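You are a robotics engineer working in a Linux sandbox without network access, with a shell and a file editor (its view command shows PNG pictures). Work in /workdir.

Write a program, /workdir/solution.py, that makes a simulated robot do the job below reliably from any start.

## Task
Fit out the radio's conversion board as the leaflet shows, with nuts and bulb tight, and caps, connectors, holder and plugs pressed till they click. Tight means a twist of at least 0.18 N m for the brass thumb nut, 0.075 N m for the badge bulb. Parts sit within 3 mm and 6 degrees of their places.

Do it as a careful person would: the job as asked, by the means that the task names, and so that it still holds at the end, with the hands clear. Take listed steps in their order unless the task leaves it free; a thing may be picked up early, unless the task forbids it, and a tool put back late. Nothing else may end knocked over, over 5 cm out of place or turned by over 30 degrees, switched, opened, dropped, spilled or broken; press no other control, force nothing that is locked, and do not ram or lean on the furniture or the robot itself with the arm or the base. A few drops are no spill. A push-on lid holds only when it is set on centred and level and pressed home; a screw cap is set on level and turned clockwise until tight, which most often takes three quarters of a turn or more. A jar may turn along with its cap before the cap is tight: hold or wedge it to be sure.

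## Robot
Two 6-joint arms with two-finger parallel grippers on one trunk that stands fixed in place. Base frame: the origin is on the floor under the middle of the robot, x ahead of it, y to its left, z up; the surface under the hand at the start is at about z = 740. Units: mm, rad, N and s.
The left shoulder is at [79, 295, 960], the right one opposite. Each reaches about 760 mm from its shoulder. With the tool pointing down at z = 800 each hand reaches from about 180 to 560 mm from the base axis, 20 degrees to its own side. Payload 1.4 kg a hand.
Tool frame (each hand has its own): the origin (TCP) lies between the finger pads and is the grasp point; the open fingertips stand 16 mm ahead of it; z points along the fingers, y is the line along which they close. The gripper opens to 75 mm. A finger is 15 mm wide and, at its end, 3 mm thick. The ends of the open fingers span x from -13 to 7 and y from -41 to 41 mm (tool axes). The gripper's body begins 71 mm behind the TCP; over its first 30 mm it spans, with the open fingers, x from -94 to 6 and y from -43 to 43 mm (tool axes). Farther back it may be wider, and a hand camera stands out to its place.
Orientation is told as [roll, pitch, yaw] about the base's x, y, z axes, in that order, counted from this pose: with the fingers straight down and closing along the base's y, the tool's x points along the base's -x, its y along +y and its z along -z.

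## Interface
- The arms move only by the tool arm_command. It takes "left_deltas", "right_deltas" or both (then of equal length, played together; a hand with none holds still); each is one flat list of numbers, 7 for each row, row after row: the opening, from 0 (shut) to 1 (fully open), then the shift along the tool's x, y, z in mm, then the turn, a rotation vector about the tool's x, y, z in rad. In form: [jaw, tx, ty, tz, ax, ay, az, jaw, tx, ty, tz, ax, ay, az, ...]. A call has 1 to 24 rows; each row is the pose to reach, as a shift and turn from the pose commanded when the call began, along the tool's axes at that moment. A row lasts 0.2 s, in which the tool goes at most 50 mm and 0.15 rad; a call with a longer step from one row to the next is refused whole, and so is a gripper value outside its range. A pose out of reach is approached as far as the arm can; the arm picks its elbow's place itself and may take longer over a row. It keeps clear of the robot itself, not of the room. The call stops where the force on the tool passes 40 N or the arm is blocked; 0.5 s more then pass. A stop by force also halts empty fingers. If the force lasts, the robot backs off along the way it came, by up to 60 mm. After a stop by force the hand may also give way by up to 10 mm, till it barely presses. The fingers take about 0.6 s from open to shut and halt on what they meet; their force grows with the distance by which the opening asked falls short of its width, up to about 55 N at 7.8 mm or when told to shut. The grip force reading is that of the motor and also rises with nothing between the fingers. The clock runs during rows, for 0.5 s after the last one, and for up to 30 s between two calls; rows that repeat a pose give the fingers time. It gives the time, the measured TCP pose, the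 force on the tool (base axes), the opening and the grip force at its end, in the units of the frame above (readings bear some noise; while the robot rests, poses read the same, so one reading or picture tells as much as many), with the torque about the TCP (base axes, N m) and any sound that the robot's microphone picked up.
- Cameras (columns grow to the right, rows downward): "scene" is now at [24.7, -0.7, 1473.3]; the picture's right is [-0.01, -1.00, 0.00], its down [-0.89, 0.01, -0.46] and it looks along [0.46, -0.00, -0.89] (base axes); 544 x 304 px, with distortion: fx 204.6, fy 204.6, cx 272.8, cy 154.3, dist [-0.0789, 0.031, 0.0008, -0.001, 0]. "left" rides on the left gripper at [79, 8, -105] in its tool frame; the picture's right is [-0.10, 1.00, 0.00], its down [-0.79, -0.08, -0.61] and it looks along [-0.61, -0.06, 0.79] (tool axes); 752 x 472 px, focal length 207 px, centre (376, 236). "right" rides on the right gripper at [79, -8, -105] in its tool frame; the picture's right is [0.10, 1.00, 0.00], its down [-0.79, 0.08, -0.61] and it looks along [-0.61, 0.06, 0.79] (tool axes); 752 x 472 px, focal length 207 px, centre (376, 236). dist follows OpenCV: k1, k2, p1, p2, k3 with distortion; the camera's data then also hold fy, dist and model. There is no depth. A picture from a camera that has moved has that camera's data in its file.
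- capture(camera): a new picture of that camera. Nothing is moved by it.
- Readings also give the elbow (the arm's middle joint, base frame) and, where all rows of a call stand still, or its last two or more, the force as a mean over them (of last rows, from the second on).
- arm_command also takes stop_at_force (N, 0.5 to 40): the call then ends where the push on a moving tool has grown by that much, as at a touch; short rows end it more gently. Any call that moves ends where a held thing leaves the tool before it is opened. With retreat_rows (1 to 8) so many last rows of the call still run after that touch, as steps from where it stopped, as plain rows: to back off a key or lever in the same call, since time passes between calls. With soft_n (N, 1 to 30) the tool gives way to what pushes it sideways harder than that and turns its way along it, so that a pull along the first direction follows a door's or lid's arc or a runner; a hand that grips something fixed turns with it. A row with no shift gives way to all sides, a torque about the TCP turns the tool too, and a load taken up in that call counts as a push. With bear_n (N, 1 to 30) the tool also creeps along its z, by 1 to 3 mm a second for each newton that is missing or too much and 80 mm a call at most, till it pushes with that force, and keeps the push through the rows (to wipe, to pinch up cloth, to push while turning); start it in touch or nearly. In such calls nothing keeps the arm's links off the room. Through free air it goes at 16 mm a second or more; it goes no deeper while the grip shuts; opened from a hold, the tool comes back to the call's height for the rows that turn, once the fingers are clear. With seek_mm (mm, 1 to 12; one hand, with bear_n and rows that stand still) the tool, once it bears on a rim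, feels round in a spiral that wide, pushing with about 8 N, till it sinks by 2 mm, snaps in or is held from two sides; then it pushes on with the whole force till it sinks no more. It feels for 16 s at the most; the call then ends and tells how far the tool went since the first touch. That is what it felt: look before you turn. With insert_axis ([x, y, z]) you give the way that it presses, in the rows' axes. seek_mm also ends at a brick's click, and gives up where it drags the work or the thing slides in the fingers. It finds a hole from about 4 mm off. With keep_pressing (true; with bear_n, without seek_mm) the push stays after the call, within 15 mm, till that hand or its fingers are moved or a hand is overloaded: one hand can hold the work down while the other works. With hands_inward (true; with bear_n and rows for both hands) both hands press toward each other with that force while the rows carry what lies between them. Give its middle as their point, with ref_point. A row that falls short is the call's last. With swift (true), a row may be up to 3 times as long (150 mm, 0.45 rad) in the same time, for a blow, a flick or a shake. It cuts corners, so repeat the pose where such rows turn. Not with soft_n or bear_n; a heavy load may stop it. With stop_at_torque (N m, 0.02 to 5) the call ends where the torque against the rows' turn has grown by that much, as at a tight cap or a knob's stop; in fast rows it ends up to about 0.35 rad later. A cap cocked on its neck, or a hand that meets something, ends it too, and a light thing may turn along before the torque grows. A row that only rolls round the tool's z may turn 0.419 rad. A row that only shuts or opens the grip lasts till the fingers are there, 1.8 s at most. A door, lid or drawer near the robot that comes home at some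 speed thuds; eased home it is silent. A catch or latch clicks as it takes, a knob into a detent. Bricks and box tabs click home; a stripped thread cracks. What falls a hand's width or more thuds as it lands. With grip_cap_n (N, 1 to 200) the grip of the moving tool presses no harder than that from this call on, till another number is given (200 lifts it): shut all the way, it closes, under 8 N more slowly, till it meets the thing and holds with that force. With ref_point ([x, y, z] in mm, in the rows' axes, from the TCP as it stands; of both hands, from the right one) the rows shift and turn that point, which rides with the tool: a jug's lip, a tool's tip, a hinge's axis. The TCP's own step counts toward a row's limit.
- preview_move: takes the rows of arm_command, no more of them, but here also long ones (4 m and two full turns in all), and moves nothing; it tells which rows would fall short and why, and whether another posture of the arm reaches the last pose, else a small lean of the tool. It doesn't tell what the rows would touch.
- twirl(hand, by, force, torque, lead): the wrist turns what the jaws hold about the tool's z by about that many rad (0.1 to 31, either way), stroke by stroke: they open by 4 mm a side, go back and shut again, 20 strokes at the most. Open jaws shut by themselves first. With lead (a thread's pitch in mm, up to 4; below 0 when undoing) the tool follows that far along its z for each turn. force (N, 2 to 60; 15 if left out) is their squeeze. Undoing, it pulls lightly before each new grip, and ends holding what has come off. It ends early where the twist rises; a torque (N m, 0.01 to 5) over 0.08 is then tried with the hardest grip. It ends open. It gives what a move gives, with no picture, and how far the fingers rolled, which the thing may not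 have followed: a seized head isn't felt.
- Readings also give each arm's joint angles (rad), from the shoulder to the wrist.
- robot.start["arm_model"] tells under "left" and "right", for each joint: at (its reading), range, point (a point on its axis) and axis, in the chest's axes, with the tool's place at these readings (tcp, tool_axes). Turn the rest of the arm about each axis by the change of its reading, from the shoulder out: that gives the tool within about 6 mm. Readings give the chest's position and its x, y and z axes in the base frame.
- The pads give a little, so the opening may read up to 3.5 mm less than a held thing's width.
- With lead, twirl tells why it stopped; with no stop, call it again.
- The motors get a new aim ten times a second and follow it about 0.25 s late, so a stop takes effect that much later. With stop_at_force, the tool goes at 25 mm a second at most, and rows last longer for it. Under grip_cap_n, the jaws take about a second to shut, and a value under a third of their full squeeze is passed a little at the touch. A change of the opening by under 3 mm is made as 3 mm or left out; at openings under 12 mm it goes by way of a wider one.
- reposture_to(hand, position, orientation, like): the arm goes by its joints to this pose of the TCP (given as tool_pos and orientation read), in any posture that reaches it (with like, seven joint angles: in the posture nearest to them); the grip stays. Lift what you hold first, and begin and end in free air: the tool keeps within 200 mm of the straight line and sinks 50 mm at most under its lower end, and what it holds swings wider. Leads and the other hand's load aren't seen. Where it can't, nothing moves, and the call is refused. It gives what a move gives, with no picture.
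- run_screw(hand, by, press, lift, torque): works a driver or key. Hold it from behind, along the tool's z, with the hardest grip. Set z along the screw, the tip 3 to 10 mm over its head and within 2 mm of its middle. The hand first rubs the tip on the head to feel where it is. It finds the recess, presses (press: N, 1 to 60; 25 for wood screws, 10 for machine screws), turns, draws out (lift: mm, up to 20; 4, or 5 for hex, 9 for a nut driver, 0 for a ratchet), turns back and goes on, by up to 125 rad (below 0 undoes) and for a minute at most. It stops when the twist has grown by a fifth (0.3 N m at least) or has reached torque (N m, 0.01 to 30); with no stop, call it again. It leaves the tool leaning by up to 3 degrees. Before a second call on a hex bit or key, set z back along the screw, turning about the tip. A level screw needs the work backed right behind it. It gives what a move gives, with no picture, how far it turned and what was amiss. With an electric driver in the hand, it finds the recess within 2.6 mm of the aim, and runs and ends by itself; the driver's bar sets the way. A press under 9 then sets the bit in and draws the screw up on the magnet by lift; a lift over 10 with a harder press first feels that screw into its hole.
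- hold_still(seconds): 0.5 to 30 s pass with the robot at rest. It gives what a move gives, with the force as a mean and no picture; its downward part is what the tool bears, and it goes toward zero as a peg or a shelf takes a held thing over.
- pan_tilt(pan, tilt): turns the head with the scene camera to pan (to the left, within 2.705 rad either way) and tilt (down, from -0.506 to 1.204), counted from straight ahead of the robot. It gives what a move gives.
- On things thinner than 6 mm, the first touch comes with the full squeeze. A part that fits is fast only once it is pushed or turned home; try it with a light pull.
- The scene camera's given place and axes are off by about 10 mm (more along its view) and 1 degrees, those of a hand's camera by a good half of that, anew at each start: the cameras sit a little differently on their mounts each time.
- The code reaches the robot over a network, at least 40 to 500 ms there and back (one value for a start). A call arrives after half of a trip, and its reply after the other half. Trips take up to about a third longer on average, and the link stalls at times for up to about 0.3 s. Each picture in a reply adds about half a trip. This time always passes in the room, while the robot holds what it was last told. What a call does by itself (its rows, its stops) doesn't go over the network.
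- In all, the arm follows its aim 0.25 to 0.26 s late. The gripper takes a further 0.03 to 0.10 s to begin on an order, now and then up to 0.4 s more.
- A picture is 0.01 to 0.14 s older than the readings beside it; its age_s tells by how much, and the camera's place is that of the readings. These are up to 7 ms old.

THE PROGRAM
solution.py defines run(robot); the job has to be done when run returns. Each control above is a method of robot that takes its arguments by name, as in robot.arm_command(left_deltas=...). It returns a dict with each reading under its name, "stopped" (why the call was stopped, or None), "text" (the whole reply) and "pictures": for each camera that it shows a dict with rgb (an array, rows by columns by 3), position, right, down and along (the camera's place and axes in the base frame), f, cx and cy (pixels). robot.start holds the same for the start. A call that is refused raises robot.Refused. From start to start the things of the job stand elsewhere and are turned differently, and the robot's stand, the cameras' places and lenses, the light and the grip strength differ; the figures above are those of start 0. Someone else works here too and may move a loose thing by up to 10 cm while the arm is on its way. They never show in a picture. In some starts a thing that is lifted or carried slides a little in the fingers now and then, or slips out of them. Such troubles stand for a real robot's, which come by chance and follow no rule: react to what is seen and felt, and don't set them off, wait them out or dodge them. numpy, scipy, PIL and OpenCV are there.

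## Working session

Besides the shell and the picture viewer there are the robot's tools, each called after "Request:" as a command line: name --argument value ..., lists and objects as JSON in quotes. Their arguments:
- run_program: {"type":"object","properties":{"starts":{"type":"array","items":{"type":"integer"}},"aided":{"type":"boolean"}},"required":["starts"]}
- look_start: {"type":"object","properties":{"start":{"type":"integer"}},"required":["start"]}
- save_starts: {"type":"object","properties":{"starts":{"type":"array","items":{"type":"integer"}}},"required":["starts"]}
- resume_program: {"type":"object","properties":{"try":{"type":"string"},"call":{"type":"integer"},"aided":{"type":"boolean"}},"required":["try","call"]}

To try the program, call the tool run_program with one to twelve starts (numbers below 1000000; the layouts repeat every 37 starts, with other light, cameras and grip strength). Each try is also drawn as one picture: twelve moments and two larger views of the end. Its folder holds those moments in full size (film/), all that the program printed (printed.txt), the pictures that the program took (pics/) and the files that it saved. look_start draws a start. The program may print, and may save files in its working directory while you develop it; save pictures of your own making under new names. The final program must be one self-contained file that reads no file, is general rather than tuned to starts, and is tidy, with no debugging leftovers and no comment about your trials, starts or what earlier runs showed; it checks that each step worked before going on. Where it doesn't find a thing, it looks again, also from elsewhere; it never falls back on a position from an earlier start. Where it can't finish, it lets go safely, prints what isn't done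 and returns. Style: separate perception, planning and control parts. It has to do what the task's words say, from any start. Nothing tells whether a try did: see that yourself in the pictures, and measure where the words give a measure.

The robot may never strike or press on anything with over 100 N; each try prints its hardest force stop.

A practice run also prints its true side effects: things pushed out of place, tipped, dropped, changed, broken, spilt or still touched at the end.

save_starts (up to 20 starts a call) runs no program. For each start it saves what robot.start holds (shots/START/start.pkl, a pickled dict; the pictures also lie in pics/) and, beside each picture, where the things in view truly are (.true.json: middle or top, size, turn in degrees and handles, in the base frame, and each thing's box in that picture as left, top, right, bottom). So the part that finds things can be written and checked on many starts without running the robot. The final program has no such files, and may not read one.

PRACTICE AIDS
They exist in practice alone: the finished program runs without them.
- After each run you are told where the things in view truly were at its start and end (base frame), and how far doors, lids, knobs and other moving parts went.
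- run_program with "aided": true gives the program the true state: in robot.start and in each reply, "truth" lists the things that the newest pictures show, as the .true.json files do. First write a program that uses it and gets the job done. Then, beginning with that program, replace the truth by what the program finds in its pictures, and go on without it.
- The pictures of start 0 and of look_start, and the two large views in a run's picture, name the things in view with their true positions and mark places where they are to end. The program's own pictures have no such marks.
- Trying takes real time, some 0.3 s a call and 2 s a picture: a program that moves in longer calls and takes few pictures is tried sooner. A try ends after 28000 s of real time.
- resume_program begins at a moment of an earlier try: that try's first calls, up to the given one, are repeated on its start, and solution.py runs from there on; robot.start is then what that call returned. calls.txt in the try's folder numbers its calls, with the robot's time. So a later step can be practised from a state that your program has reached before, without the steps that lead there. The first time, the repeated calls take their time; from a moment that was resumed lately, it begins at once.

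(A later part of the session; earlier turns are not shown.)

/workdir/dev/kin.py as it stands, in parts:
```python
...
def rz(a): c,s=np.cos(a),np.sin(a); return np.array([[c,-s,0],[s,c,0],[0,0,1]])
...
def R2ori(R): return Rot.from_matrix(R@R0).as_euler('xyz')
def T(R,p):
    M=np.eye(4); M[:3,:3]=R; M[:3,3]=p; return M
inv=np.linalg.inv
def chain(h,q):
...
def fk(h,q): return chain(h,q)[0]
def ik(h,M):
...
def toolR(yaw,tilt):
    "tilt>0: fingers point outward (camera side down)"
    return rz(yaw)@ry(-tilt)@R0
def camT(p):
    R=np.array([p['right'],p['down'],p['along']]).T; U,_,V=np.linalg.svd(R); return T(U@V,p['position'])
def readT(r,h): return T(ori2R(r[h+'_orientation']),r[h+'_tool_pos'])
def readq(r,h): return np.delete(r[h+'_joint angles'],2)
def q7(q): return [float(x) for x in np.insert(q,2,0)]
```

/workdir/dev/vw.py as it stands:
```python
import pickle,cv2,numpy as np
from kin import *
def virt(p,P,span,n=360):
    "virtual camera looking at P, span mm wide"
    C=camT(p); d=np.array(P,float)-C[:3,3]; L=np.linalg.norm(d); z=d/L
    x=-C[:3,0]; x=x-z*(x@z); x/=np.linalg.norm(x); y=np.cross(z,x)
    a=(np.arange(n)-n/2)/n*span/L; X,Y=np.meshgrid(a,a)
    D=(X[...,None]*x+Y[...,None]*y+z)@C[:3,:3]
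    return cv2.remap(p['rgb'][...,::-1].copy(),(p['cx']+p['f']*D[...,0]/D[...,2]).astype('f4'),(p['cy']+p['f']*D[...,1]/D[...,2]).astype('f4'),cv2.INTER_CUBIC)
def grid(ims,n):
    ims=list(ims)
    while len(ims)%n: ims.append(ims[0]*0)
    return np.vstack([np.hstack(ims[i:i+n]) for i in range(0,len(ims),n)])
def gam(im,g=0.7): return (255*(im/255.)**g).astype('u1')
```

View /workdir/v/a.png

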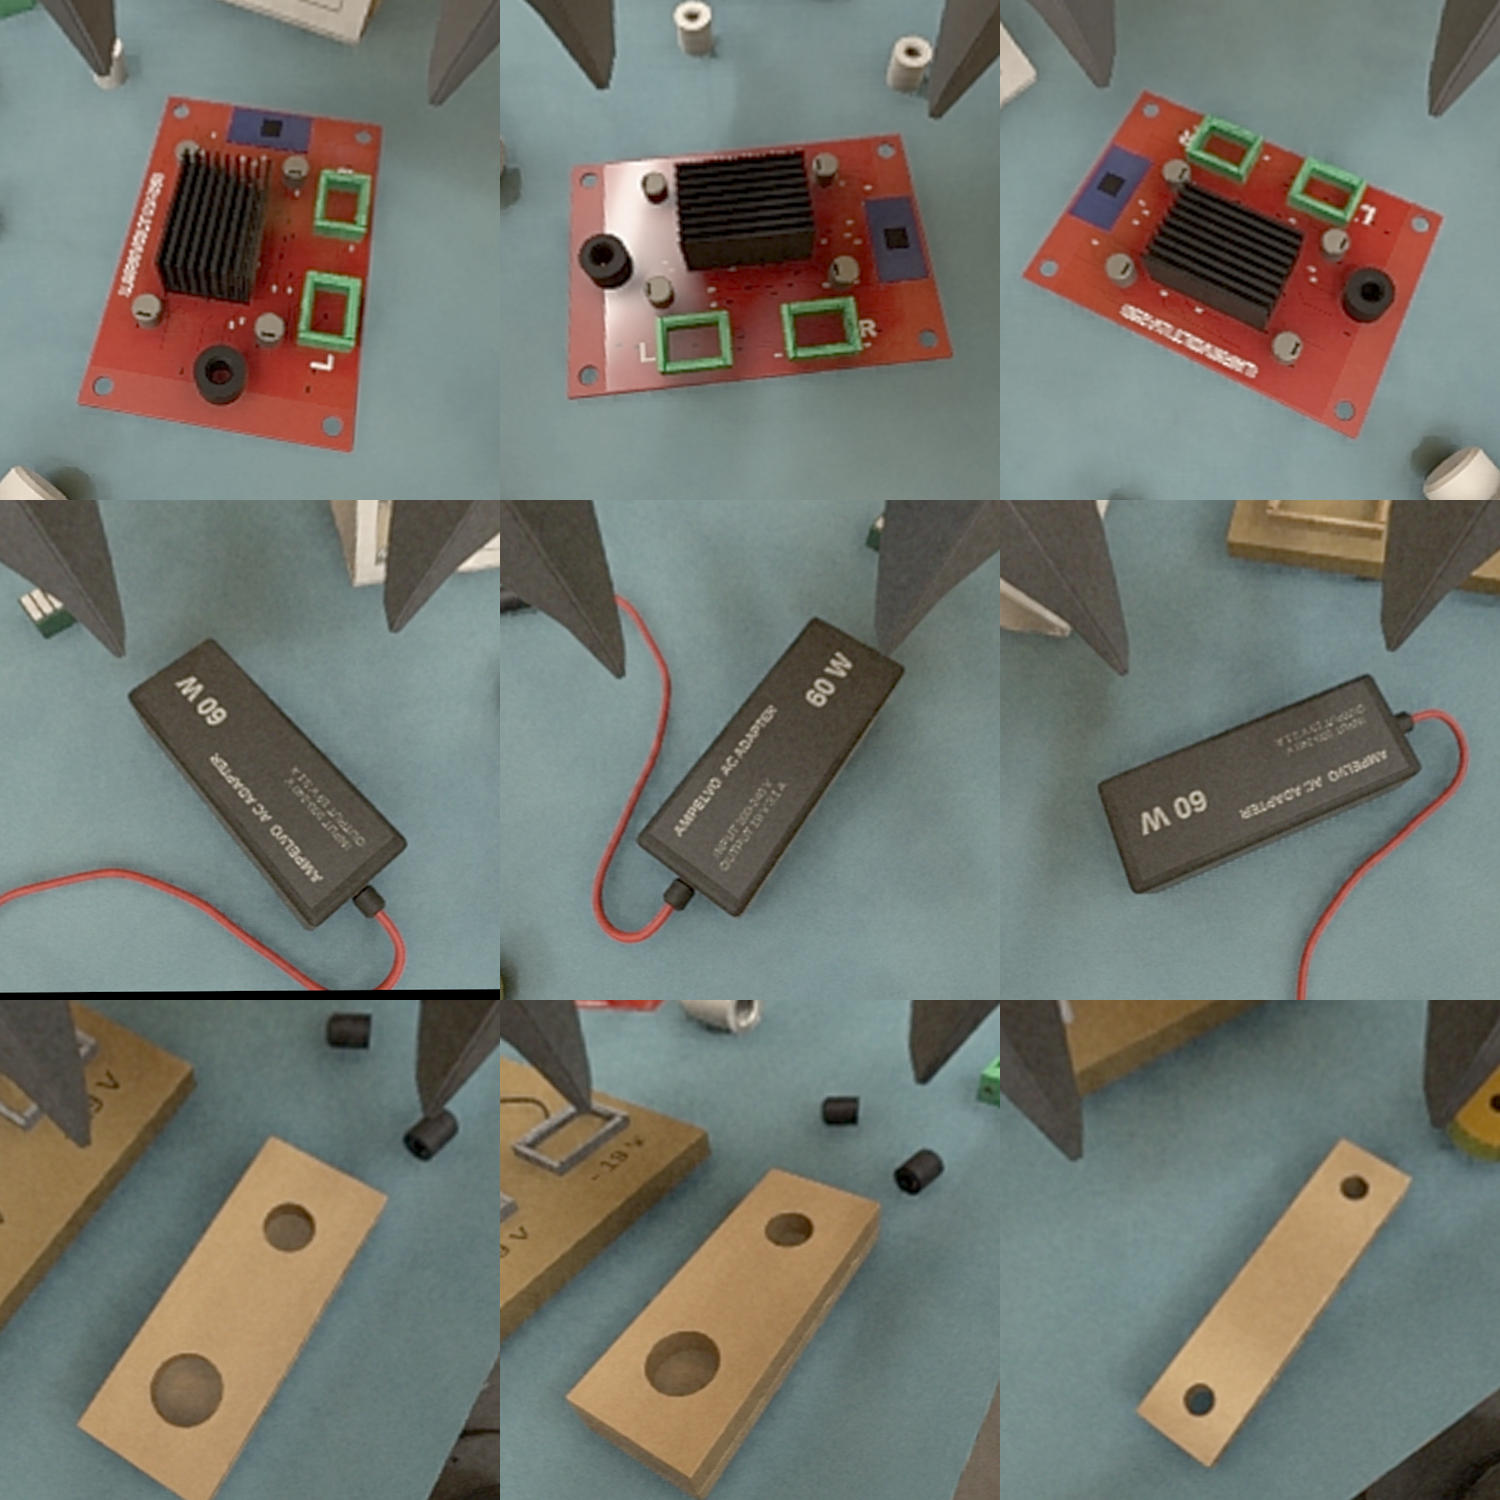

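View /workdir/v/b.png

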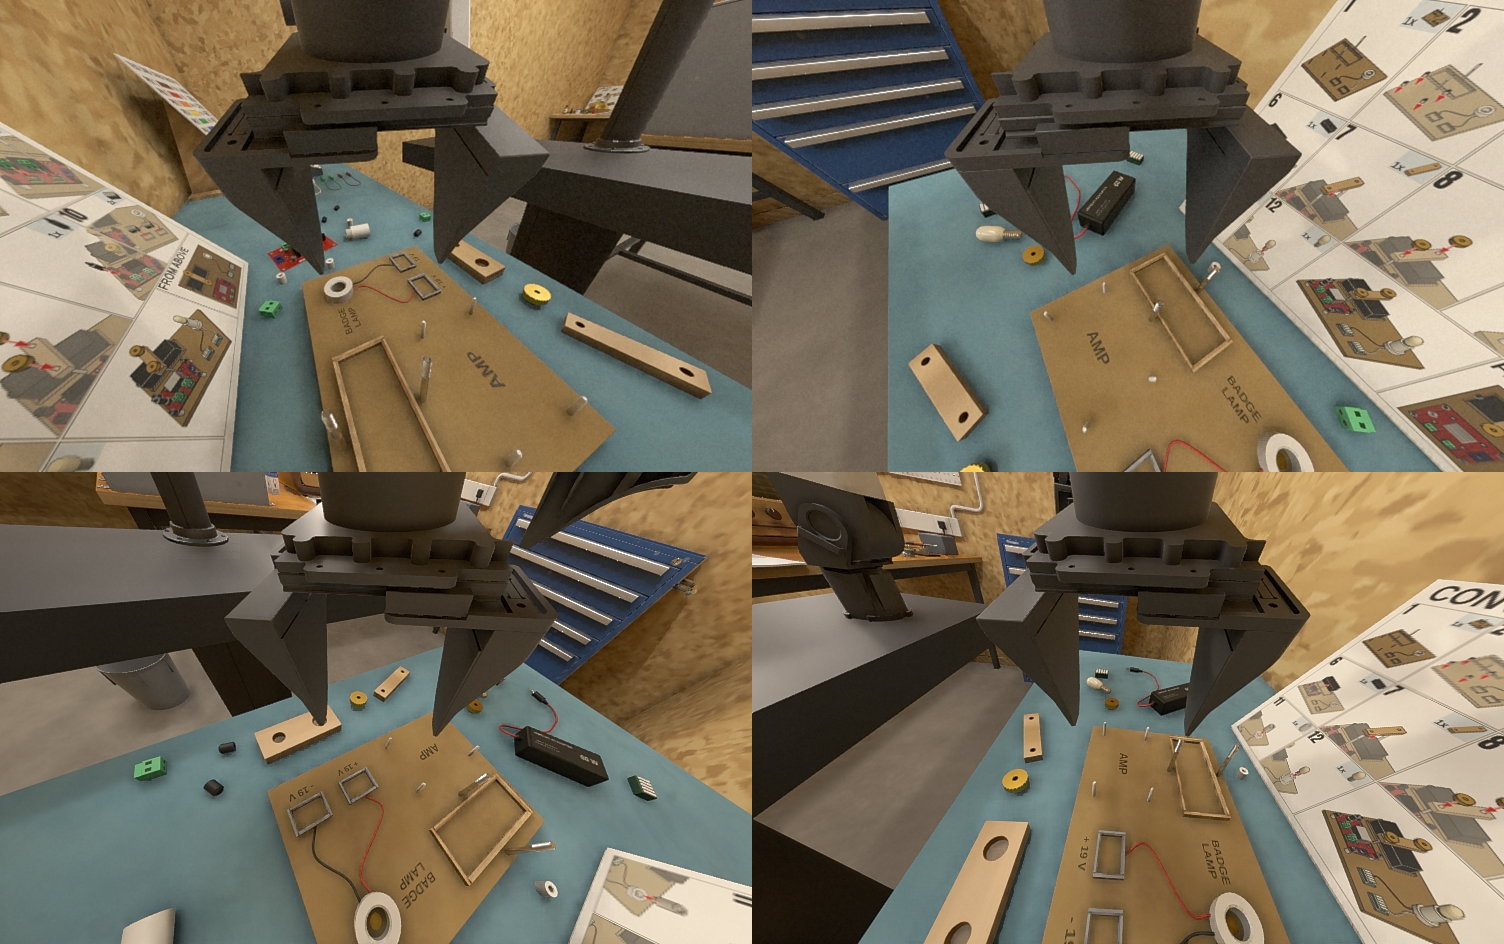

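```bash
cd /workdir/dev; cat > vis.py <<'EOF'
import numpy as np, cv2
from scipy import ndimage
from kin import *
MAT=(78,112,116)
class Box:
    def __init__(s,lo,hi,colour,edges=True):
        s.lo,s.hi=np.array(lo,float),np.array(hi,float); s.colour=np.array(colour,float); s.edges=edges
        s.mid=(s.lo+s.hi)/2; s.radius=np.linalg.norm(s.hi-s.lo)/2
    def hit(s,o,d):
        a,b=(s.lo-o)/d,(s.hi-o)/d; near=np.minimum(a,b); k=near.argmax(1); i=np.arange(len(d))
        t=near[i,k]; n=np.zeros_like(d); n[i,k]=-np.sign(d[i,k])
        return np.where((t<=np.maximum(a,b).min(1))&(t>0),t,np.inf),n
    def outline(s,eye,step):
        P,D=[],[]
        for k in range(3):
            L=s.hi[k]-s.lo[k]
            if L<step*0.8: continue
            n=min(int(L/step)+1,24); i,j=(k+1)%3,(k+2)%3
            for a in (s.lo[i],s.hi[i]):
                for b in (s.lo[j],s.hi[j]):
                    p=np.empty((n,3)); p[:,i]=a; p[:,j]=b; p[:,k]=s.lo[k]+L*(np.arange(n)+.7)/(n+.4)
                    P.append(p); D.append(np.tile(np.eye(3)[k],(n,1)))
        return P,D
class Cone:
    def __init__(s,xy,z0,z1,r0,colour,r1=None,edges=True):
        s.xy=np.array([*xy,0.]); s.z0,s.z1,s.r0,s.r1=z0,z1,r0,r0 if r1 is None else r1; s.colour=np.array(colour,float); s.edges=edges
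        s.mid=s.xy+[0,0,(z0+z1)/2]; s.radius=np.hypot(max(s.r0,s.r1),(z1-z0)/2); s.k=(s.r1-s.r0)/(z1-z0)
    def hit(s,o,d):
        o=o-s.xy; r=s.r0+s.k*(o[2]-s.z0); kd=s.k*d[:,2]
        A=d[:,0]**2+d[:,1]**2-kd**2; B=o[0]*d[:,0]+o[1]*d[:,1]-r*kd; disc=B*B-A*(o[0]**2+o[1]**2-r*r)
        t=(-B-np.sqrt(np.maximum(disc,0)))/A; p=o+t[:,None]*d
        t=np.where((disc>0)&(t>0)&(p[:,2]>=s.z0)&(p[:,2]<=s.z1),t,np.inf)
        n=p/(np.hypot(p[:,0],p[:,1])[:,None]+1e-9); n[:,2]=-s.k; n/=np.hypot(1,s.k)
        if not s.z0<=o[2]<=s.z1:
            z,r,up=(s.z1,s.r1,1) if o[2]>s.z1 else (s.z0,s.r0,-1)
            te=(z-o[2])/d[:,2]; m=(te>0)&((o[0]+te*d[:,0])**2+(o[1]+te*d[:,1])**2<=r*r)
            t[m]=te[m]; n[m]=[0,0,up]
        return t,n
    def outline(s,eye,step):
        P,D=[],[]
        for z,r in ((s.z0,s.r0),(s.z1,s.r1))[s.z1-s.z0<.5:]:
            if r<step/2: continue
            a=np.linspace(0,2*np.pi,int(np.clip(2*np.pi*r/step,8,32)),endpoint=False)
            P.append(s.xy+np.c_[r*np.cos(a),r*np.sin(a),a*0+z]); D.append(np.c_[-np.sin(a),np.cos(a),a*0])
        e=eye-s.xy; c=(s.r0+s.k*(e[2]-s.z0))/np.hypot(e[0],e[1]); L=np.hypot(s.z1-s.z0,s.r1-s.r0)
        if abs(c)<1 and L>step*.8:
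            n=min(int(L/step)+1,12); f=(np.arange(n)+.7)/(n+.4)
            for a in np.arctan2(e[1],e[0])+np.arccos(c)*np.array([1,-1]):
                u=np.array([np.cos(a),np.sin(a),0]); p0=s.xy+u*s.r0+[0,0,s.z0]; v=u*(s.r1-s.r0)+[0,0,s.z1-s.z0]
                P.append(p0+f[:,None]*v); D.append(np.tile(v/L,(n,1)))
        return P,D
def box(c,size,z0,z1,colour,**k): return Box((c[0]-size[0]/2,c[1]-size[1]/2,z0),(c[0]+size[0]/2,c[1]+size[1]/2,z1),colour,**k)
def frame(c,inner,wall,z0,z1,colour):
    (x,y),(a,b)=c,inner
    return [box((x,y+s*(b+wall)/2),(a+2*wall,wall),z0,z1,colour) for s in (1,-1)]+[box((x+s*(a+wall)/2,y),(wall,b),z0,z1,colour) for s in (1,-1)]
def cast(eye,rays,bodies,floor=740.):
    rays=np.where(rays==0,1e-9,rays)
    t=np.where(rays[:,2]<0,(floor-eye[2])/rays[:,2],1e5); col=np.tile(np.array(MAT,float),(len(rays),1)); who=np.full(len(rays),-1)
    for b,(solids,M) in enumerate(bodies):
        R=M[:3,:3]; o=R.T@(eye-M[:3,3]); d=rays@R; d[d==0]=1e-9
        mid=np.array([s.mid for s in solids])-o; rad=np.array([s.radius for s in solids]); q=(mid**2).sum(1)-rad**2
        near=(mid@d.T>np.sqrt(np.maximum(q,0))[:,None])|(q<0)[:,None]
        for s,m in zip(solids,near):
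            i=np.flatnonzero(m)
            if not len(i): continue
            ts,n=s.hit(o,d[i]); m=ts<t[i]; i=i[m]
            t[i]=ts[m]; who[i]=b; col[i]=s.colour*(.56+.44*np.clip(n[m]@R[2],-.4,1))[:,None]
    return t,col,who
class View:
    def __init__(s,p,C):
        s.rgb=p['rgb']; s.f,s.c=p['f'],np.array([p['cx'],p['cy']]); s.C=C
        s.log=np.log(s.rgb.astype('f4')+20); s.mask=np.zeros(s.rgb.shape[:2],'u1')
    def project(s,P):
        X=(P-s.C[:3,3])@s.C[:3,:3]; return s.c+s.f*X[...,:2]/np.maximum(X[...,2:],1e-3)
    def rays(s,uv):
        d=np.concatenate([(uv-s.c)/s.f,np.ones(uv.shape[:-1]+(1,))],-1)@s.C[:3,:3].T
        return d/np.linalg.norm(d,axis=-1,keepdims=True)
    def sample(s,uv,im=None):
        uv=(uv-.5).astype('f4'); return cv2.remap(s.log if im is None else im,uv[...,0],uv[...,1],cv2.INTER_LINEAR,borderMode=cv2.BORDER_REPLICATE)
HALF=7
class Edges:
    "Match score of each visible edge point of bodies[b] against shifts along its normal."
    def __init__(s,v,bodies,b,reach,px=3.5):
        solids,M=bodies[b]; eye=v.C[:3,3]; o=M[:3,:3].T@(eye-M[:3,3]); P,D,I=[],[],[]
        for k,so in enumerate(solids):
            if so.edges:
                p,d=so.outline(o,px*np.linalg.norm(so.mid-o)/v.f); P+=p; D+=d; I+=[np.full(len(x),k) for x in p]
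        L=np.vstack(P); I=np.concatenate(I); P=L@M[:3,:3].T+M[:3,3]; D=np.vstack(D)@M[:3,:3].T
        uv=v.project(P); h,w=v.mask.shape; m=(uv>4).all(1)&(uv<[w-4,h-4]).all(1)
        m[m]=v.mask[uv[m,1].astype(int),uv[m,0].astype(int)]==0
        m[m]=cast(eye,v.rays(uv[m]),bodies)[0]>np.linalg.norm(P[m]-eye,axis=1)-.6
        L,P,D,uv,I=L[m],P[m],D[m],uv[m],I[m]
        s.n=len(P); s.v=v
        if not s.n: return
        tan=v.project(P+.1*D)-uv; tan/=np.linalg.norm(tan,axis=1,keepdims=True)+1e-9; nor=tan[:,::-1]*[1,-1]
        k=(np.arange(-HALF,HALF)+.5)*.5
        col=cast(eye,v.rays(uv[:,None]+k[:,None]*nor[:,None]).reshape(-1,3),bodies)[1].reshape(s.n,-1,3)
        col=np.log(ndimage.gaussian_filter1d(col,1.3,axis=1,mode='nearest')+20)
        want=np.diff(col,axis=1)*np.hanning(2*HALF+3)[2:-2,None]**.5
        own=np.linalg.norm(want[:,HALF-2:HALF+1],axis=(1,2)); m=own>.04
        s.L,s.P,s.uv,s.nor,s.I,want,tan=L[m],P[m],uv[m],nor[m],I[m],want[m],tan[m]; s.n=int(m.sum())
        if not s.n: return
        s.S=S=int(2*reach); k=(np.arange(-HALF-S,HALF+S)+.5)*.5; pts=s.uv[:,None]+k[:,None]*s.nor[:,None]
        got=np.diff(sum(v.sample(pts+a*tan[:,None]) for a in (-1,0,1))/3,axis=1)
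        win=np.lib.stride_tricks.sliding_window_view(got,2*HALF-1,axis=1)
        taper=np.hanning(2*HALF+3)[2:-2]**.5; size=np.linalg.norm(want,axis=(1,2))
        dot=np.einsum('nsck,nkc->ns',win,want*taper[:,None])/size[:,None]
        s.score=dot/np.sqrt(np.einsum('nsck,nsck,k->ns',win,win,taper**2)+(.25*size[:,None])**2+.03**2)
        s.dot=dot
    def peaks(s,at,width):
        "Nearest good peak to the shift `at` (px) for every point: shift and quality."
        x=np.arange(-s.S,s.S+1)*.5; d=s.dot; top=np.zeros(d.shape,bool); top[:,1:-1]=(d[:,1:-1]>=d[:,:-2])&(d[:,1:-1]>d[:,2:])
        q=np.where(top,np.maximum(s.score,0)**2,0); k=np.clip((q*np.exp(-.5*((x-at[:,None])/width)**2)).argmax(1),1,len(x)-2); i=np.arange(s.n)
        a,b,c=d[i,k-1],d[i,k],d[i,k+1]
        return x[k]+.25*np.clip((a-c)/np.minimum(a-2*b+c,-1e-6),-1,1),q[i,k]
    def jac(s,centre):
        "Normal shift (px) per world twist of the body about centre."
        v=s.v; X=(s.P-v.C[:3,3])@v.C[:3,:3]; g=np.c_[s.nor,-(s.nor*X[:,:2]).sum(1)/X[:,2]]*(v.f/X[:,2:])@v.C[:3,:3].T
        return np.c_[g,np.cross(s.P-centre,g)]
def twist(x,centre):
    R=Rot.from_rotvec(x[3:]).as_matrix(); return T(R,x[:3]+centre-R@centre)
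def untwist(M,centre): return np.r_[M[:3,:3]@centre+M[:3,3]-centre,Rot.from_matrix(M[:3,:3]).as_rotvec()]
def fit_camera(v,bodies,sig,reaches=(24,8,3,2)):
    C0=v.C.copy(); c=C0[:3,3]; W=np.diag(1/np.array(sig)**2)
    for reach in reaches:
        e=Edges(v,bodies,0,reach)
        if e.n<20: return None
        J=-e.jac(c); x=np.zeros(6); x0=untwist(v.C@inv(C0),c)
        if reach>6:
            g=np.arange(-reach,reach+1,1.); sh=np.stack(np.meshgrid(g,g),-1).reshape(-1,2)
            sc=ndimage.gaussian_filter1d(np.maximum(e.score,0)**3,reach/8,axis=1)
            k=np.clip(np.round(2*sh@e.nor.T).astype(int)+e.S,0,2*e.S)
            at=e.nor@sh[sc[np.arange(e.n),k].sum(1).argmax()]
        else: at=np.zeros(e.n)
        for width in np.geomspace(reach/3,max(reach/12,.5),6):
            y,q=e.peaks(at,width*1.5); w=q/(1+((y-at)/width)**2)**2/.5**2
            H=J.T@(J*w[:,None]); x=np.linalg.solve(H+W,J.T@(w*y)-W@x0); at=J@x
        v.C=twist(x,c)@v.C
    return e,y-at,q,H
def draw(v,es,scale=2,box=None):
    im=cv2.resize((255*(v.rgb[...,::-1]/255.)**.75).astype('u1'),None,fx=scale,fy=scale,interpolation=cv2.INTER_CUBIC)
    for e in es:
        if not e.n: continue
        y,q=e.peaks(np.zeros(e.n),1.)
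        for p,yy,qq in zip(e.uv,y,q):
            cv2.circle(im,tuple(np.round((p*scale-.5)*16).astype(int)),14,(0,255,0) if qq>.4 and abs(yy)<.8 else (0,0,255),-1,cv2.LINE_AA,4)
    if box is not None: im=im[int(box[1]*scale):int(box[3]*scale),int(box[0]*scale):int(box[2]*scale)]
    return im[::-1,::-1]
EOF
cat > t2.py <<'EOF'
from vis import *
from vw import *
D=[d for d in pickle.load(open('../runs/005_start0/data.pkl','rb')) if d['tag'].startswith('board')]
B=T(rz(np.radians(-93)),[476,76,740])
board=[box((0,0),(260,190),0,10,(135,100,52))]
ims=[]
for i,d in enumerate(D):
    v=View(d['p'],camT(d['p'])); v.mask[300:,190:570]=1
    o=fit_camera(v,[(board,B)],[6,6,6,.05,.05,.05])
    e,r,q,H=o; g=((abs(r)<.8)&(q>.4))
    if i%6==0: print(i,e.n,g.mean().round(2),r[g].std().round(2),untwist(v.C@inv(camT(d['p'])),v.C[:3,3]).round(3))
    if g.mean()>.55:
        X,Y=np.meshgrid(np.arange(-140,140,.2),np.arange(105,-105,-.2)); P=np.stack([X,Y,X*0+10],-1)@B[:3,:3].T+B[:3,3]
        uv=v.project(P); im=v.sample(uv,v.rgb).astype('f4'); im[(v.sample(uv,v.mask)>0)|(uv[...,1]<0)|(uv[...,0]<0)|(uv[...,0]>752)]=np.nan; ims.append(im.astype('f2'))
print(len(ims))
m=np.vstack([np.nanmedian(np.array([i[k:k+50] for i in ims[:40]],'f4'),0) for k in range(0,1050,50)])
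m=gam(m[...,::-1]).copy()
for x in range(-130,131,10): cv2.line(m,((x+140)*5,0),((x+140)*5,12 if x%50 else 30),(255,255,255))
for y in range(-100,101,10): cv2.line(m,(0,(105-y)*5),(12 if y%50 else 30,(105-y)*5),(255,255,255))
cv2.imwrite('../v/a.png',m)
EOF
time python3 t2.py
```

```text
0 72 0.67 0.17 [-7.202e+00 -8.233e+00  2.950e-01  4.000e-03 -7.500e-02 -3.300e-02]
6 83 0.84 0.13 [-5.315  4.609 -3.181  0.045 -0.026 -0.048]
12 76 0.46 0.22 [ -6.079   3.684 -14.297   0.04   -0.031  -0.062]
18 69 0.32 0.14 [ 1.99  -0.865 12.423  0.038 -0.039 -0.056]
24 92 0.6 0.12 [ -9.497   1.148 -13.01    0.048  -0.039  -0.061]
30 72 0.58 0.15 [-0.961  1.356 -7.452  0.052 -0.04  -0.056]
36 106 0.61 0.2 [ 8.013 -4.823 -4.263 -0.052 -0.015  0.054]
42 126 0.7 0.21 [ 0.219 -7.043 -6.433 -0.06   0.027  0.064]
48 99 0.86 0.25 [ 2.38  -7.731 -7.248 -0.07   0.015  0.063]
54 109 0.68 0.1 [ 8.011 -4.949 -4.151 -0.035 -0.014  0.054]
60 111 0.53 0.3 [ 6.35  -6.824 -5.56  -0.071 -0.009  0.056]
66 117 0.68 0.25 [ 5.594  1.405 -4.227 -0.025 -0.014  0.056]
54
real	0m10.172s
user	0m11.435s
sys	0m1.370s
```

View /workdir/v/a.png

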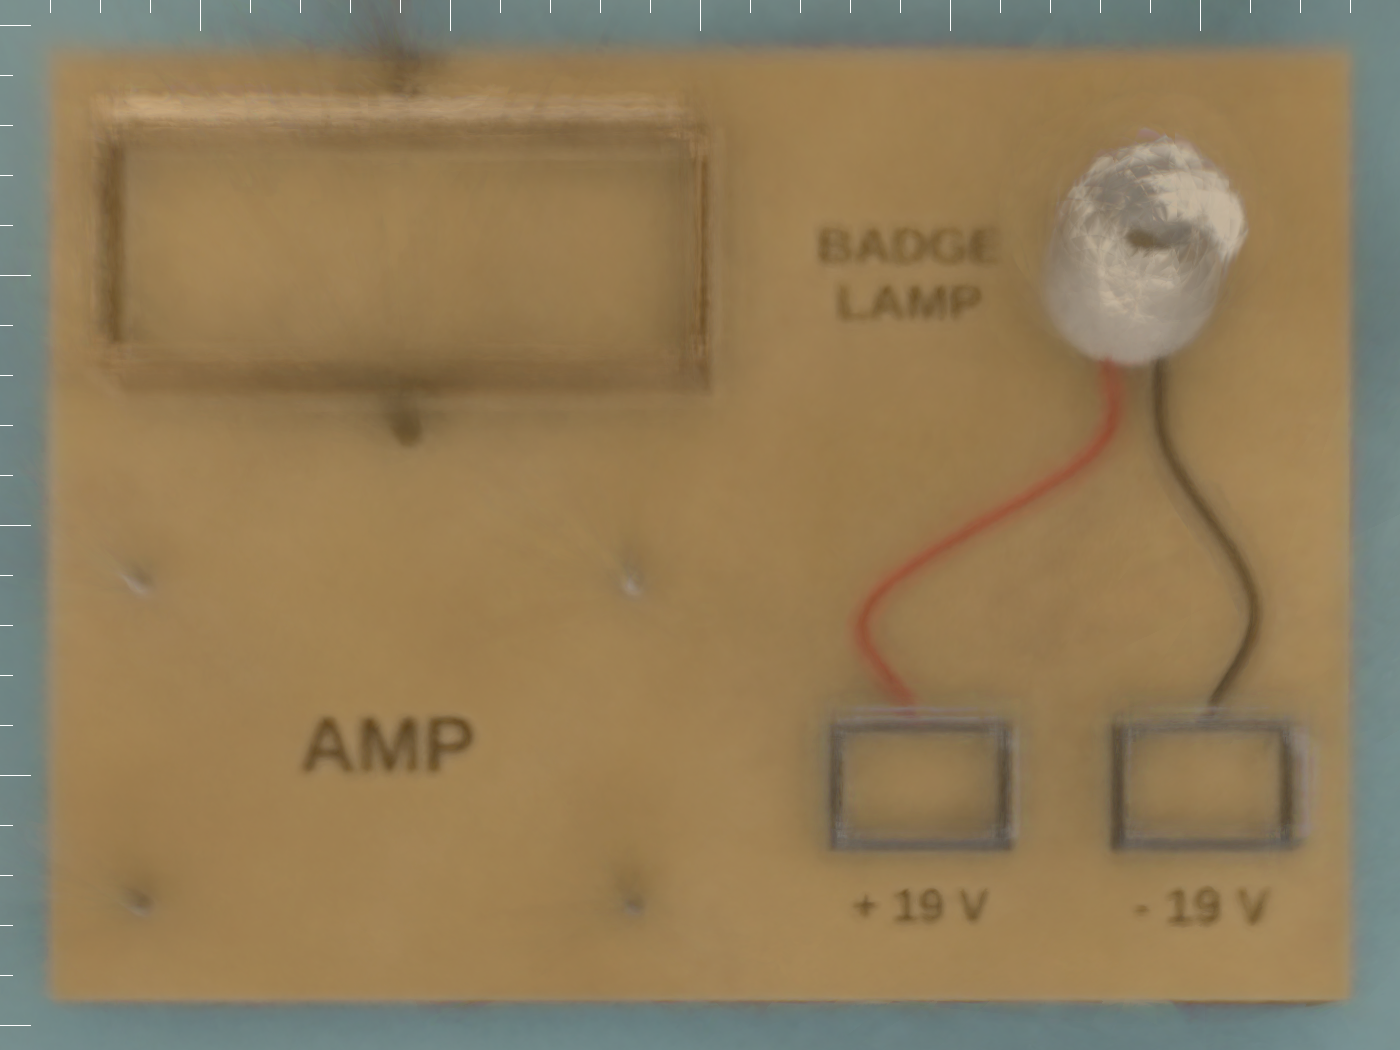

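```bash
cd /workdir/dev; cat > dims.py <<'EOF'
from vis import *
from vw import *
def moved(e,s0,s1):
    L=e.L.copy()
    for k,(a,b) in enumerate(zip(s0,s1)):
        m=e.I==k
        if not m.any(): continue
        if isinstance(a,Box): L[m]=b.lo+(L[m]-a.lo)/(a.hi-a.lo)*(b.hi-b.lo)
        else:
            f=(L[m,2]-a.z0)/(a.z1-a.z0); u=L[m]-a.xy; u[:,2]=0; u/=np.linalg.norm(u,axis=1,keepdims=True)
            L[m]=b.xy+u*(b.r0+f*(b.r1-b.r0))[:,None]; L[m,2]=b.z0+f*(b.z1-b.z0)
    return L-e.L
def refine(make,par,fixed,views,M,sig,iters=(3,3,2,2,2),others=(),free=None):
    "views: each has own camera freedom sig; free: shared pose sigma of the body"
    names=[k for k in par if k not in fixed]; n=len(names)
    for reach in iters:
        s0=make(**par); S=[make(**{**par,k:par[k]+.01}) for k in names]; E=[]
        for v in views:
            e=Edges(v,[(s0,M),*others],0,reach)
            if e.n<8: continue
            Jc=e.jac(v.C[:3,3]); Jp=np.array([(Jc[:,:3]*(moved(e,s0,s)@M[:3,:3].T)).sum(1)*100 for s in S]).T
            E.append([v,e,-Jc,np.c_[Jp,e.jac(M[:3,3])],np.zeros(6)])
        p=np.zeros(n+6); W=np.diag(1/np.array(sig)**2)
        for width in np.geomspace(reach/2,.4,5):
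            H=np.diag(np.r_[np.ones(n),1/np.array(free if free is not None else [1e-6]*6)**2]); g=np.zeros(n+6); keep=[]; res=[]
            for it in E:
                v,e,Jc,Jp,x=it; at=Jc@x+Jp@p; y,q=e.peaks(at,width*1.5); w=q/(1+((y-at)/width)**2)**2/.5**2
                x0=untwist(v.C@inv(v.C0),v.C[:3,3]) if hasattr(v,'C0') else np.zeros(6)
                A=inv(Jc.T@(Jc*w[:,None])+W); Bm=Jc.T@(Jp*w[:,None]); b=Jc.T@(w*y)-W@x0
                H+=Jp.T@(Jp*w[:,None])-Bm.T@A@Bm; g+=Jp.T@(w*y)-Bm.T@A@b; keep.append((A,Bm,b)); res.append(np.where(q>.4,y-at,9))
            p=np.linalg.solve(H,g)
            for it,(A,Bm,b) in zip(E,keep): it[4]=A@(b-Bm@p)
        for v,e,Jc,Jp,x in E: v.C=twist(x,v.C[:3,3])@v.C
        for k,d in zip(names,p): par[k]+=d
        M=twist(p[n:],M[:3,3])@M
        r=np.concatenate(res)
    print('good',(abs(r)<.8).mean().round(2),'rms',r[abs(r)<.8].std().round(2),', '.join(f'{k}={par[k]:.2f}({s:.2f})' for k,s in zip(names,np.sqrt(np.diag(inv(H))))))
    return M
EOF
cat > t3.py <<'EOF'
from dims import *
D=[d for d in pickle.load(open('../runs/005_start0/data.pkl','rb')) if d['tag'].startswith('board')]
B=T(rz(np.radians(-93)),[476,76,740])
def make(t,px0,px1,py0,py1,pr,ph,tx,ty,ta,tb,tw,th,sx,sy0,sy1,sr,lx,ly,lr,lh,li,c0,c1,cy,ca,cb,cw,ch):
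    S=[box((0,0),(260,190),0,t,(135,100,52))]
    S+=[Cone((x,y),t,ph,pr,(270,260,240)) for x in (px0,px1) for y in (py0,py1)]
    S+=frame((tx,ty),(ta,tb),tw,t,th,(165,120,72))
    S+=[Cone((sx,y),t,75,sr,(150,130,100)) for y in (sy0,sy1)]
    S+=[Cone((lx,ly),t,lh,lr,(215,205,190)),Cone((lx,ly),lh,lh+.05,li,(100,85,65))]
    for x in (c0,c1): S+=frame((x,cy),(ca,cb),cw,t,ch,(135,128,122))
    return S
par=dict(t=10,px0=-112,px1=-14,py0=-76,py1=-12,pr=2,ph=35,tx=-58,ty=53,ta=114,tb=45,tw=3,th=18,sx=-58,sy0=19,sy1=87,sr=3,lx=86,ly=50,lr=17.5,lh=24,li=10,c0=44,c1=100,cy=-52,ca=31,cb=21,cw=2.5,ch=15)
V=[]
for d in D:
    v=View(d['p'],camT(d['p'])); v.mask[300:,190:570]=1; v.d=d
    v.C=twist(np.array([-4,0,-5,.04,-.04,-.055] if d['h']=='left' else [4,-5,-5,-.055,0,.057]),v.C[:3,3])@v.C
    fit_camera(v,[(make(**par),B)],[6,6,6,.03,.03,.03]); V.append(v)
refine(make,par,(),V,B,[5,5,5,.03,.03,.03],(4,4,3,3))
for v in V: fit_camera(v,[(make(**par),B)],[6,6,6,.03,.03,.03],(12,4,2))
refine(make,par,(),V,B,[5,5,5,.03,.03,.03],(3,2,2))
pickle.dump((par,[v.C for v in V]),open('board0.pkl','wb'))
ims=[draw(v,[Edges(v,[(make(**par),B)],0,2)],2.4,(100,0,660,280)) for v in (V[0],V[39])]
cv2.imwrite('../v/a.png',grid(ims,1))
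EOF
time python3 t3.py
```

```text
Traceback (most recent call last):
  File "/workdir/dev/t3.py", line 18, in <module>
    refine(make,par,(),V,B,[5,5,5,.03,.03,.03],(4,4,3,3))
    ~~~~~~^^^^^^^^^^^^^^^^^^^^^^^^^^^^^^^^^^^^^^^^^^^^^^^
  File "/workdir/dev/dims.py", line 19, in refine
    e=Edges(v,[(s0,M),*others],0,reach)
  File "/workdir/dev/vis.py", line 87, in __init__
    p,d=so.outline(o,px*np.linalg.norm(so.mid-o)/v.f); P+=p; D+=d; I+=[np.full(len(x),k) for x in p]
        ~~~~~~~~~~^^^^^^^^^^^^^^^^^^^^^^^^^^^^^^^^^^^
  File "/workdir/dev/vis.py", line 41, in outline
    for z,r in ((s.z0,s.r0),(s.z1,s.r1))[s.z1-s.z0<.5:]:
               ~~~~~~~~~~~~~~~~~~~~~~~~~^^^^^^^^^^^^^^^
TypeError: slice indices must be integers or None or have an __index__ method

real	0m6.480s
user	0m12.188s
sys	0m0.515s
```

View /workdir/v/a.png

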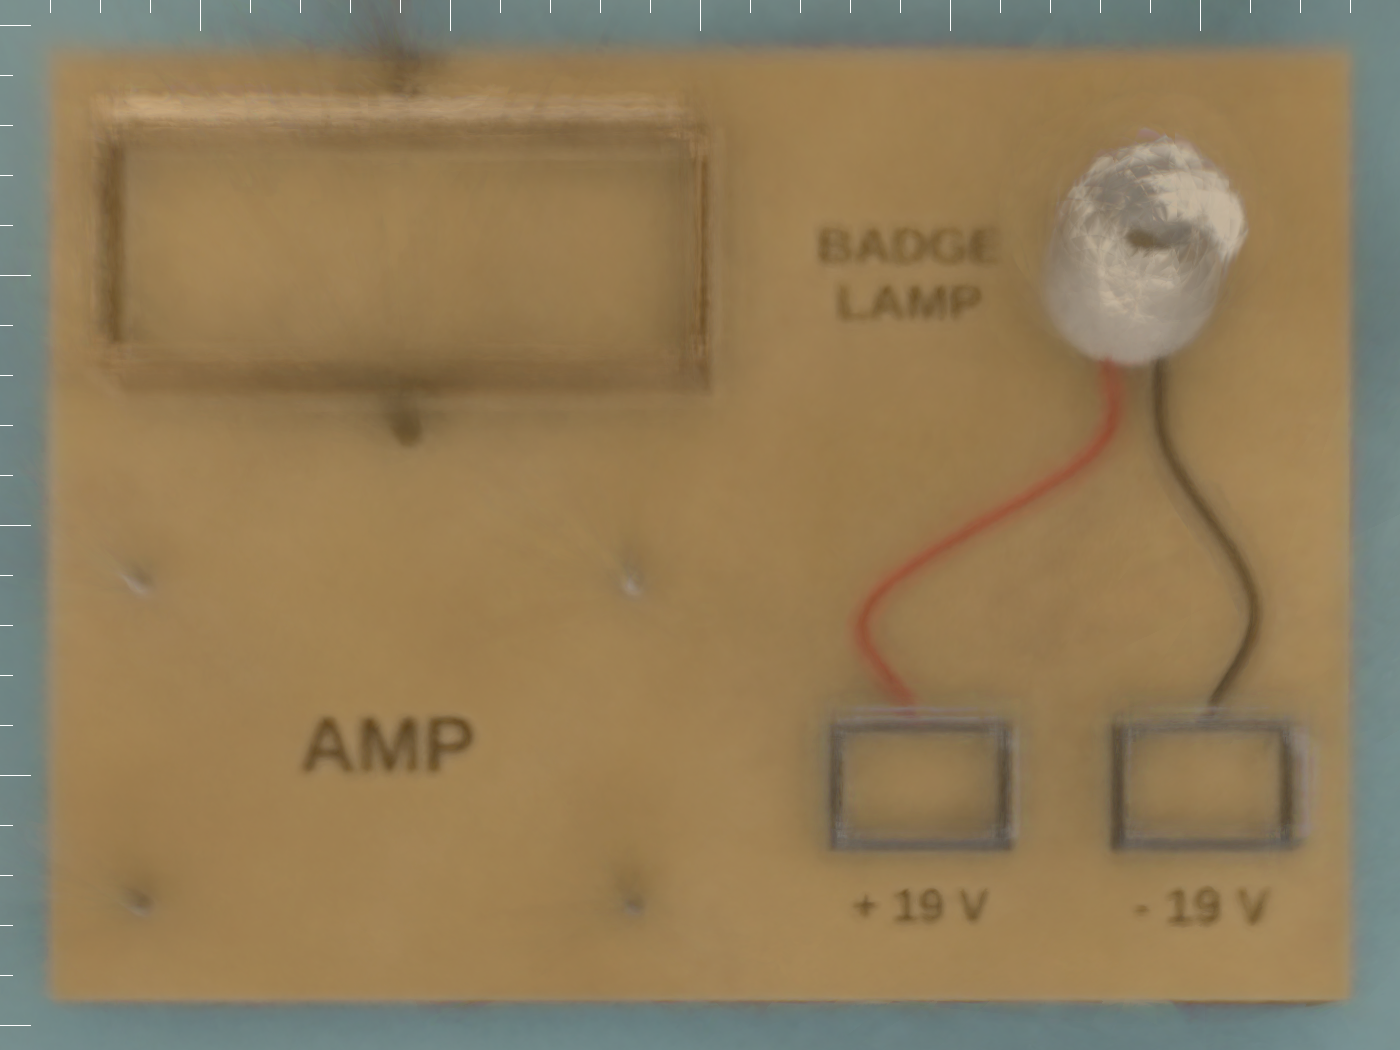

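```bash
cd /workdir/dev; sed -i 's/\[s.z1-s.z0<.5:\]/[int(s.z1-s.z0<.5):]/' vis.py; export OMP_NUM_THREADS=1 OPENBLAS_NUM_THREADS=1; time python3 t3.py && cat > t4.py <<'EOF'
from dims import *
np.set_printoptions(precision=2,suppress=True,linewidth=170)
D=[d for d in pickle.load(open('../runs/005_start0/data.pkl','rb')) if d['tag'].startswith('board')]
par,C=pickle.load(open('board0.pkl','rb'))
from scipy.optimize import least_squares
MOUNT={'left':np.array([[-0.0974,-0.78705,-0.60913,79.2],[0.99524,-0.07706,-0.05964,7.8],[0,-0.61204,0.79082,-104.4],[0,0,0,1]])}
MOUNT['right']=np.diag([1,-1,1,1])@MOUNT['left']@np.diag([-1,1,1,1])
def grav(h,q):
    M,P,A,R=chain(h,q); pts=[(P[1]+P[2])/2,(P[2]+P[3])/2,P[4],P[4]+M[:3,:3]@[5,0,70]]; ms=[1.47,.98,.87,.8]; first=[1,2,3,5]
    return np.array([sum(np.cross(p-P[j],[0,0,-9.81e-3*m])@A[j] for p,m,f in zip(pts,ms,first) if f>=j) for j in range(6)])
for h in SIDE:
    I=[i for i,d in enumerate(D) if d['h']==h]
    Q=[ik(h,camT(D[i]['p'])@inv(MOUNT[h])) for i in I]; G=[grav(h,q) for q in Q]
    dQ=np.diff(np.vstack([Q[0]*0,Q]),axis=0)
    def res(x,mode):
        r=[]
        for i,q,g,dq in zip(I,Q,G,dQ):
            qq=q+x[:6]+(mode>0)*x[18:24]*g+(mode>1)*x[24:30]*np.tanh(g/.1)+(mode>2)*x[30:36]*np.sign(dq)
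            M=twist(x[12:18],np.array([60,300*SIDE[h],960.]))@fk(h,qq)@twist(x[6:12],np.zeros(3))@MOUNT[h]
            r.append(untwist(C[i]@inv(M),np.array([476,76,750.]))*[1,1,1,200,200,200])
        return np.r_[np.ravel(r),x/np.r_[[.05]*6,5,5,5,.02,.02,.02,1,1,.3,.002,.002,.01,[.02]*18]*.5]
    for mode in range(4):
        s=least_squares(res,np.zeros(36),args=(mode,),loss='soft_l1',f_scale=.7); r=s.fun[:-36].reshape(-1,6)
        print(h,mode,'mad',1.48*np.median(abs(r),0),'std',r.std(0))
        if mode in(1,3): print(' off',s.x[:6]*57.3,'mount',s.x[6:9],s.x[9:12]*57.3,'base',s.x[12:15],s.x[15:18]*57.3,'\n comp',s.x[18:24]*57.3,'bl',s.x[24:30]*57.3,'dir',s.x[30:]*57.3)
    E=np.array([readq(D[i]['r'],h)-ik(h,D[i]['M']) for i in I]); print('cmd err deg',E.mean(0)*57.3,E.std(0)*57.3, 'G',np.mean(G,0),np.std(G,0))
EOF
python3 t4.py
```

```text
good 0.72 rms 0.31 t=11.57(0.06), px0=-111.62(0.05), px1=-13.50(0.05), py0=-76.94(0.04), py1=-12.88(0.04), pr=1.43(0.02), ph=36.80(0.40), tx=-58.35(0.03), ty=52.20(0.03), ta=113.05(0.05), tb=44.69(0.04), tw=3.96(0.03), th=17.12(0.07), sx=-58.32(0.05), sy0=18.46(0.06), sy1=86.43(0.07), sr=2.71(0.02), lx=86.04(0.03), ly=50.42(0.04), lr=18.05(0.01), lh=23.62(0.07), li=9.06(0.04), c0=43.86(0.03), c1=100.05(0.03), cy=-52.00(0.02), ca=30.90(0.04), cb=20.93(0.03), cw=2.89(0.02), ch=16.36(0.06)
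good 0.72 rms 0.3 t=11.55(0.06), px0=-111.77(0.06), px1=-13.56(0.05), py0=-76.94(0.04), py1=-12.84(0.04), pr=1.39(0.02), ph=36.67(1.00), tx=-58.54(0.03), ty=52.42(0.03), ta=112.86(0.04), tb=44.40(0.04), tw=4.35(0.02), th=17.03(0.07), sx=-58.46(0.05), sy0=18.57(0.06), sy1=86.61(0.08), sr=2.73(0.02), lx=86.02(0.03), ly=50.50(0.04), lr=18.06(0.01), lh=23.54(0.07), li=9.06(0.04), c0=43.81(0.03), c1=100.03(0.03), cy=-51.94(0.02), ca=30.85(0.04), cb=20.86(0.03), cw=2.95(0.02), ch=16.39(0.06)
left 0 mad [0.61 0.69 0.44 0.6  0.47 0.46] std [0.65 0.76 0.43 0.59 0.54 0.36]
left 1 mad [0.6  0.7  0.49 0.53 0.45 0.43] std [0.63 0.74 0.43 0.58 0.56 0.34]
 off [ 1.16  0.66 -0.27 -1.7   2.33 -1.99] mount [-7.81  2.19 -1.67] [-0.45 -0.27  0.21] base [-4.7   1.43 -0.12] [ 0.16 -0.4  -0.04] 
 comp [0.   0.   0.07 0.08 0.26 0.16] bl [0. 0. 0. 0. 0. 0.] dir [0. 0. 0. 0. 0. 0.]
left 2 mad [0.64 0.62 0.48 0.55 0.56 0.41] std [0.54 0.71 0.44 0.59 0.57 0.33]
left 3 mad [0.41 0.51 0.3  0.47 0.51 0.27] std [0.47 0.61 0.4  0.54 0.58 0.26]
 off [ 1.17  0.56 -0.15 -1.67  2.31 -1.99] mount [-7.78  2.27 -1.41] [-0.47 -0.29  0.2 ] base [-4.79  1.49 -0.16] [ 0.13 -0.47 -0.04] 
 comp [ 0.    0.01  0.04  0.07 -0.2   0.01] bl [-0.    0.09 -0.02  0.07  0.07  0.15] dir [ 0.02 -0.02  0.01 -0.01 -0.08 -0.04]
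cmd err deg [-0.02 -0.03  0.1  -0.07 -0.01  0.03] [0.07 0.23 0.33 0.28 0.32 0.29] G [ 0.   10.73  5.44  0.24  0.01  0.  ] [0.   1.75 0.19 0.35 0.16 0.  ]
right 0 mad [0.59 0.57 0.47 0.43 0.33 0.5 ] std [0.81 1.5  1.18 0.73 0.63 0.39]
right 1 mad [0.64 0.59 0.5  0.34 0.38 0.36] std [0.81 1.46 1.19 0.73 0.63 0.35]
 off [-0.71  1.41 -0.9   1.51 -0.75 -3.96] mount [ 1.33  1.24 -2.  ] [ 0.04  0.15 -0.53] base [ 2.12  5.67 -0.  ] [-0.47 -0.5  -0.03] 
 comp [-0.   -0.01  0.03  0.23  0.77  0.36] bl [0. 0. 0. 0. 0. 0.] dir [0. 0. 0. 0. 0. 0.]
right 2 mad [0.56 0.68 0.44 0.35 0.35 0.38] std [0.81 1.45 1.18 0.71 0.62 0.33]
right 3 mad [0.43 0.52 0.35 0.27 0.35 0.35] std [0.79 1.42 1.16 0.69 0.65 0.29]
 off [-0.66  1.13 -0.27  1.48 -0.68 -3.93] mount [ 1.33  1.3  -1.76] [ 0.03  0.12 -0.53] base [ 2.2   5.33 -0.03] [-0.36 -0.55 -0.03] 
 comp [-0.    0.01 -0.09  0.36 -0.24  0.04] bl [ 0.    0.18 -0.04  0.05  0.18  0.46] dir [ 0.   -0.04  0.02  0.01 -0.07 -0.02]
cmd err deg [-0.03 -0.02  0.08 -0.07  0.    0.02] [0.08 0.32 0.47 0.49 0.3  0.35] G [ 0.   11.75  5.78  0.54  0.02 -0.  ] [0.   1.26 0.19 0.27 0.15 0.01]
real	0m16.085s
user	0m15.589s
sys	0m0.472s
```

```bash
cd /workdir
cat > solution.py <<'EOF'
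import sys,pickle,time; sys.path.insert(0,'/workdir/dev')
from kin import *
np.set_printoptions(precision=2,suppress=True,linewidth=170)
def run(robot):
    out=[]; cmd={}; jaw={'left':1,'right':1}; log=open('log.txt','w')
    def P(*a): print(*a,file=log,flush=True)
    def go(h,M):
        r=robot.reposture_to(hand=h,position=M[:3,3].tolist(),orientation=R2ori(M[:3,:3]).tolist(),like=q7(ik(h,M))); cmd[h]=M; return r
    def rows(h,Ms,tag,**k):
        d=[]
        for M in Ms:
            D=inv(cmd[h])@M; d+=[jaw[h],*D[:3,3],*Rot.from_matrix(D[:3,:3]).as_rotvec()]
        t=time.time(); r=robot.arm_command(**{h+'_deltas':[float(x) for x in d]},**k); cmd[h]=Ms[-1]
        M=readT(r,h); qc=ik(h,cmd[h])
        P(tag,'t',r['clock'],round(time.time()-t,2),'err',M[:3,3]-cmd[h][:3,3],'q',(readq(r,h)-qc)*1000,'F',r[h+'_force'],r[h+'_moment'],r['stopped'],list(r['pictures']))
        out.append(dict(tag=tag,h=h,M=cmd[h],r=r)); return r
    def sh(M,d): return T(M[:3,:3],M[:3,3]+d)
    h='left'; M=T(toolR(-0.5,0.3),[480,130,880]); go(h,M)
    r=rows(h,[M],'still'); P(r['text']); P(r.keys())
    for ax in (0,2):
        for k in (1,2,3,4,5,6,5,4,3,2,1,0):
            rows(h,[sh(M,np.eye(3)[ax]*k*0.8)],f'ax{ax} {k}')
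    t=time.time(); r=robot.hold_still(seconds=3); P(time.time()-t,readT(r,h)[:3,3]-M[:3,3])
    for d in ([20,0,0],[-20,0,0],[0,20,0],[0,-20,0],[0,0,20],[0,0,-20]):
        rows(h,[sh(M,np.array(d)*f) for f in (1,1,.75,.5,.25,0)],f'from {d}')
    q=ik(h,M)
    for k in range(2):
        rows(h,[fk(h,q+np.array([.3,.5,.7,1,1,1])*a*(1-2*k)) for a in (.02,.02,-.016,-.016,.012,.012,-.008,-.008,.004,.004,0)],'dither')
    jaw[h]=0
    M=T(toolR(-0.5,0.1),[440,90,810]); go(h,M); rows(h,[M]*4,'shut')
    for z in (790,780,774,771,768,765,762,759,756,753,756,762,768,774,790):
        rows(h,[sh(M,[0,0,z-810])]*2,f'z{z}')
    r=rows(h,[sh(M,[0,0,z-810]) for z in range(788,750,-2)],'stop',stop_at_force=6); P(r['text'])
    cmd[h]=readT(r,h); rows(h,[sh(cmd[h],[0,0,z]) for z in (10,20,30)],'up')
    M=T(toolR(-0.5,0.1),[410,240,810]); go(h,M)
    M=T(toolR(0,0.1),[470,240,765]); go(h,M)
    for y in (228,220,214,210,206,202,198,194,230):
        rows(h,[sh(M,[0,y-240,0])]*2,f'y{y}')
    go(h,T(toolR(0,0),[400,100,900]))
    for j in (1,0):
      jaw[h]=j
      for yaw in (0,-1.57,1.2):
        M=T(toolR(yaw,0),[380,70,930]); go(h,M); r=rows(h,[M]*4,f'pose{j}')
        for Rr,p in ((toolR(1.3,1.0),[340,-130,980]),(toolR(1.0,0.3),[330,-130,1020])):
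            try:
                r=go('right',T(Rr,p)); c=robot.capture(camera='right'); out.append(dict(tag='grip',j=j,r=r,p=c['pictures']['right']))
            except Exception as e: P(e)
    pickle.dump(out,open('data.pkl','wb'))
EOF
```

```text
(no output)
```

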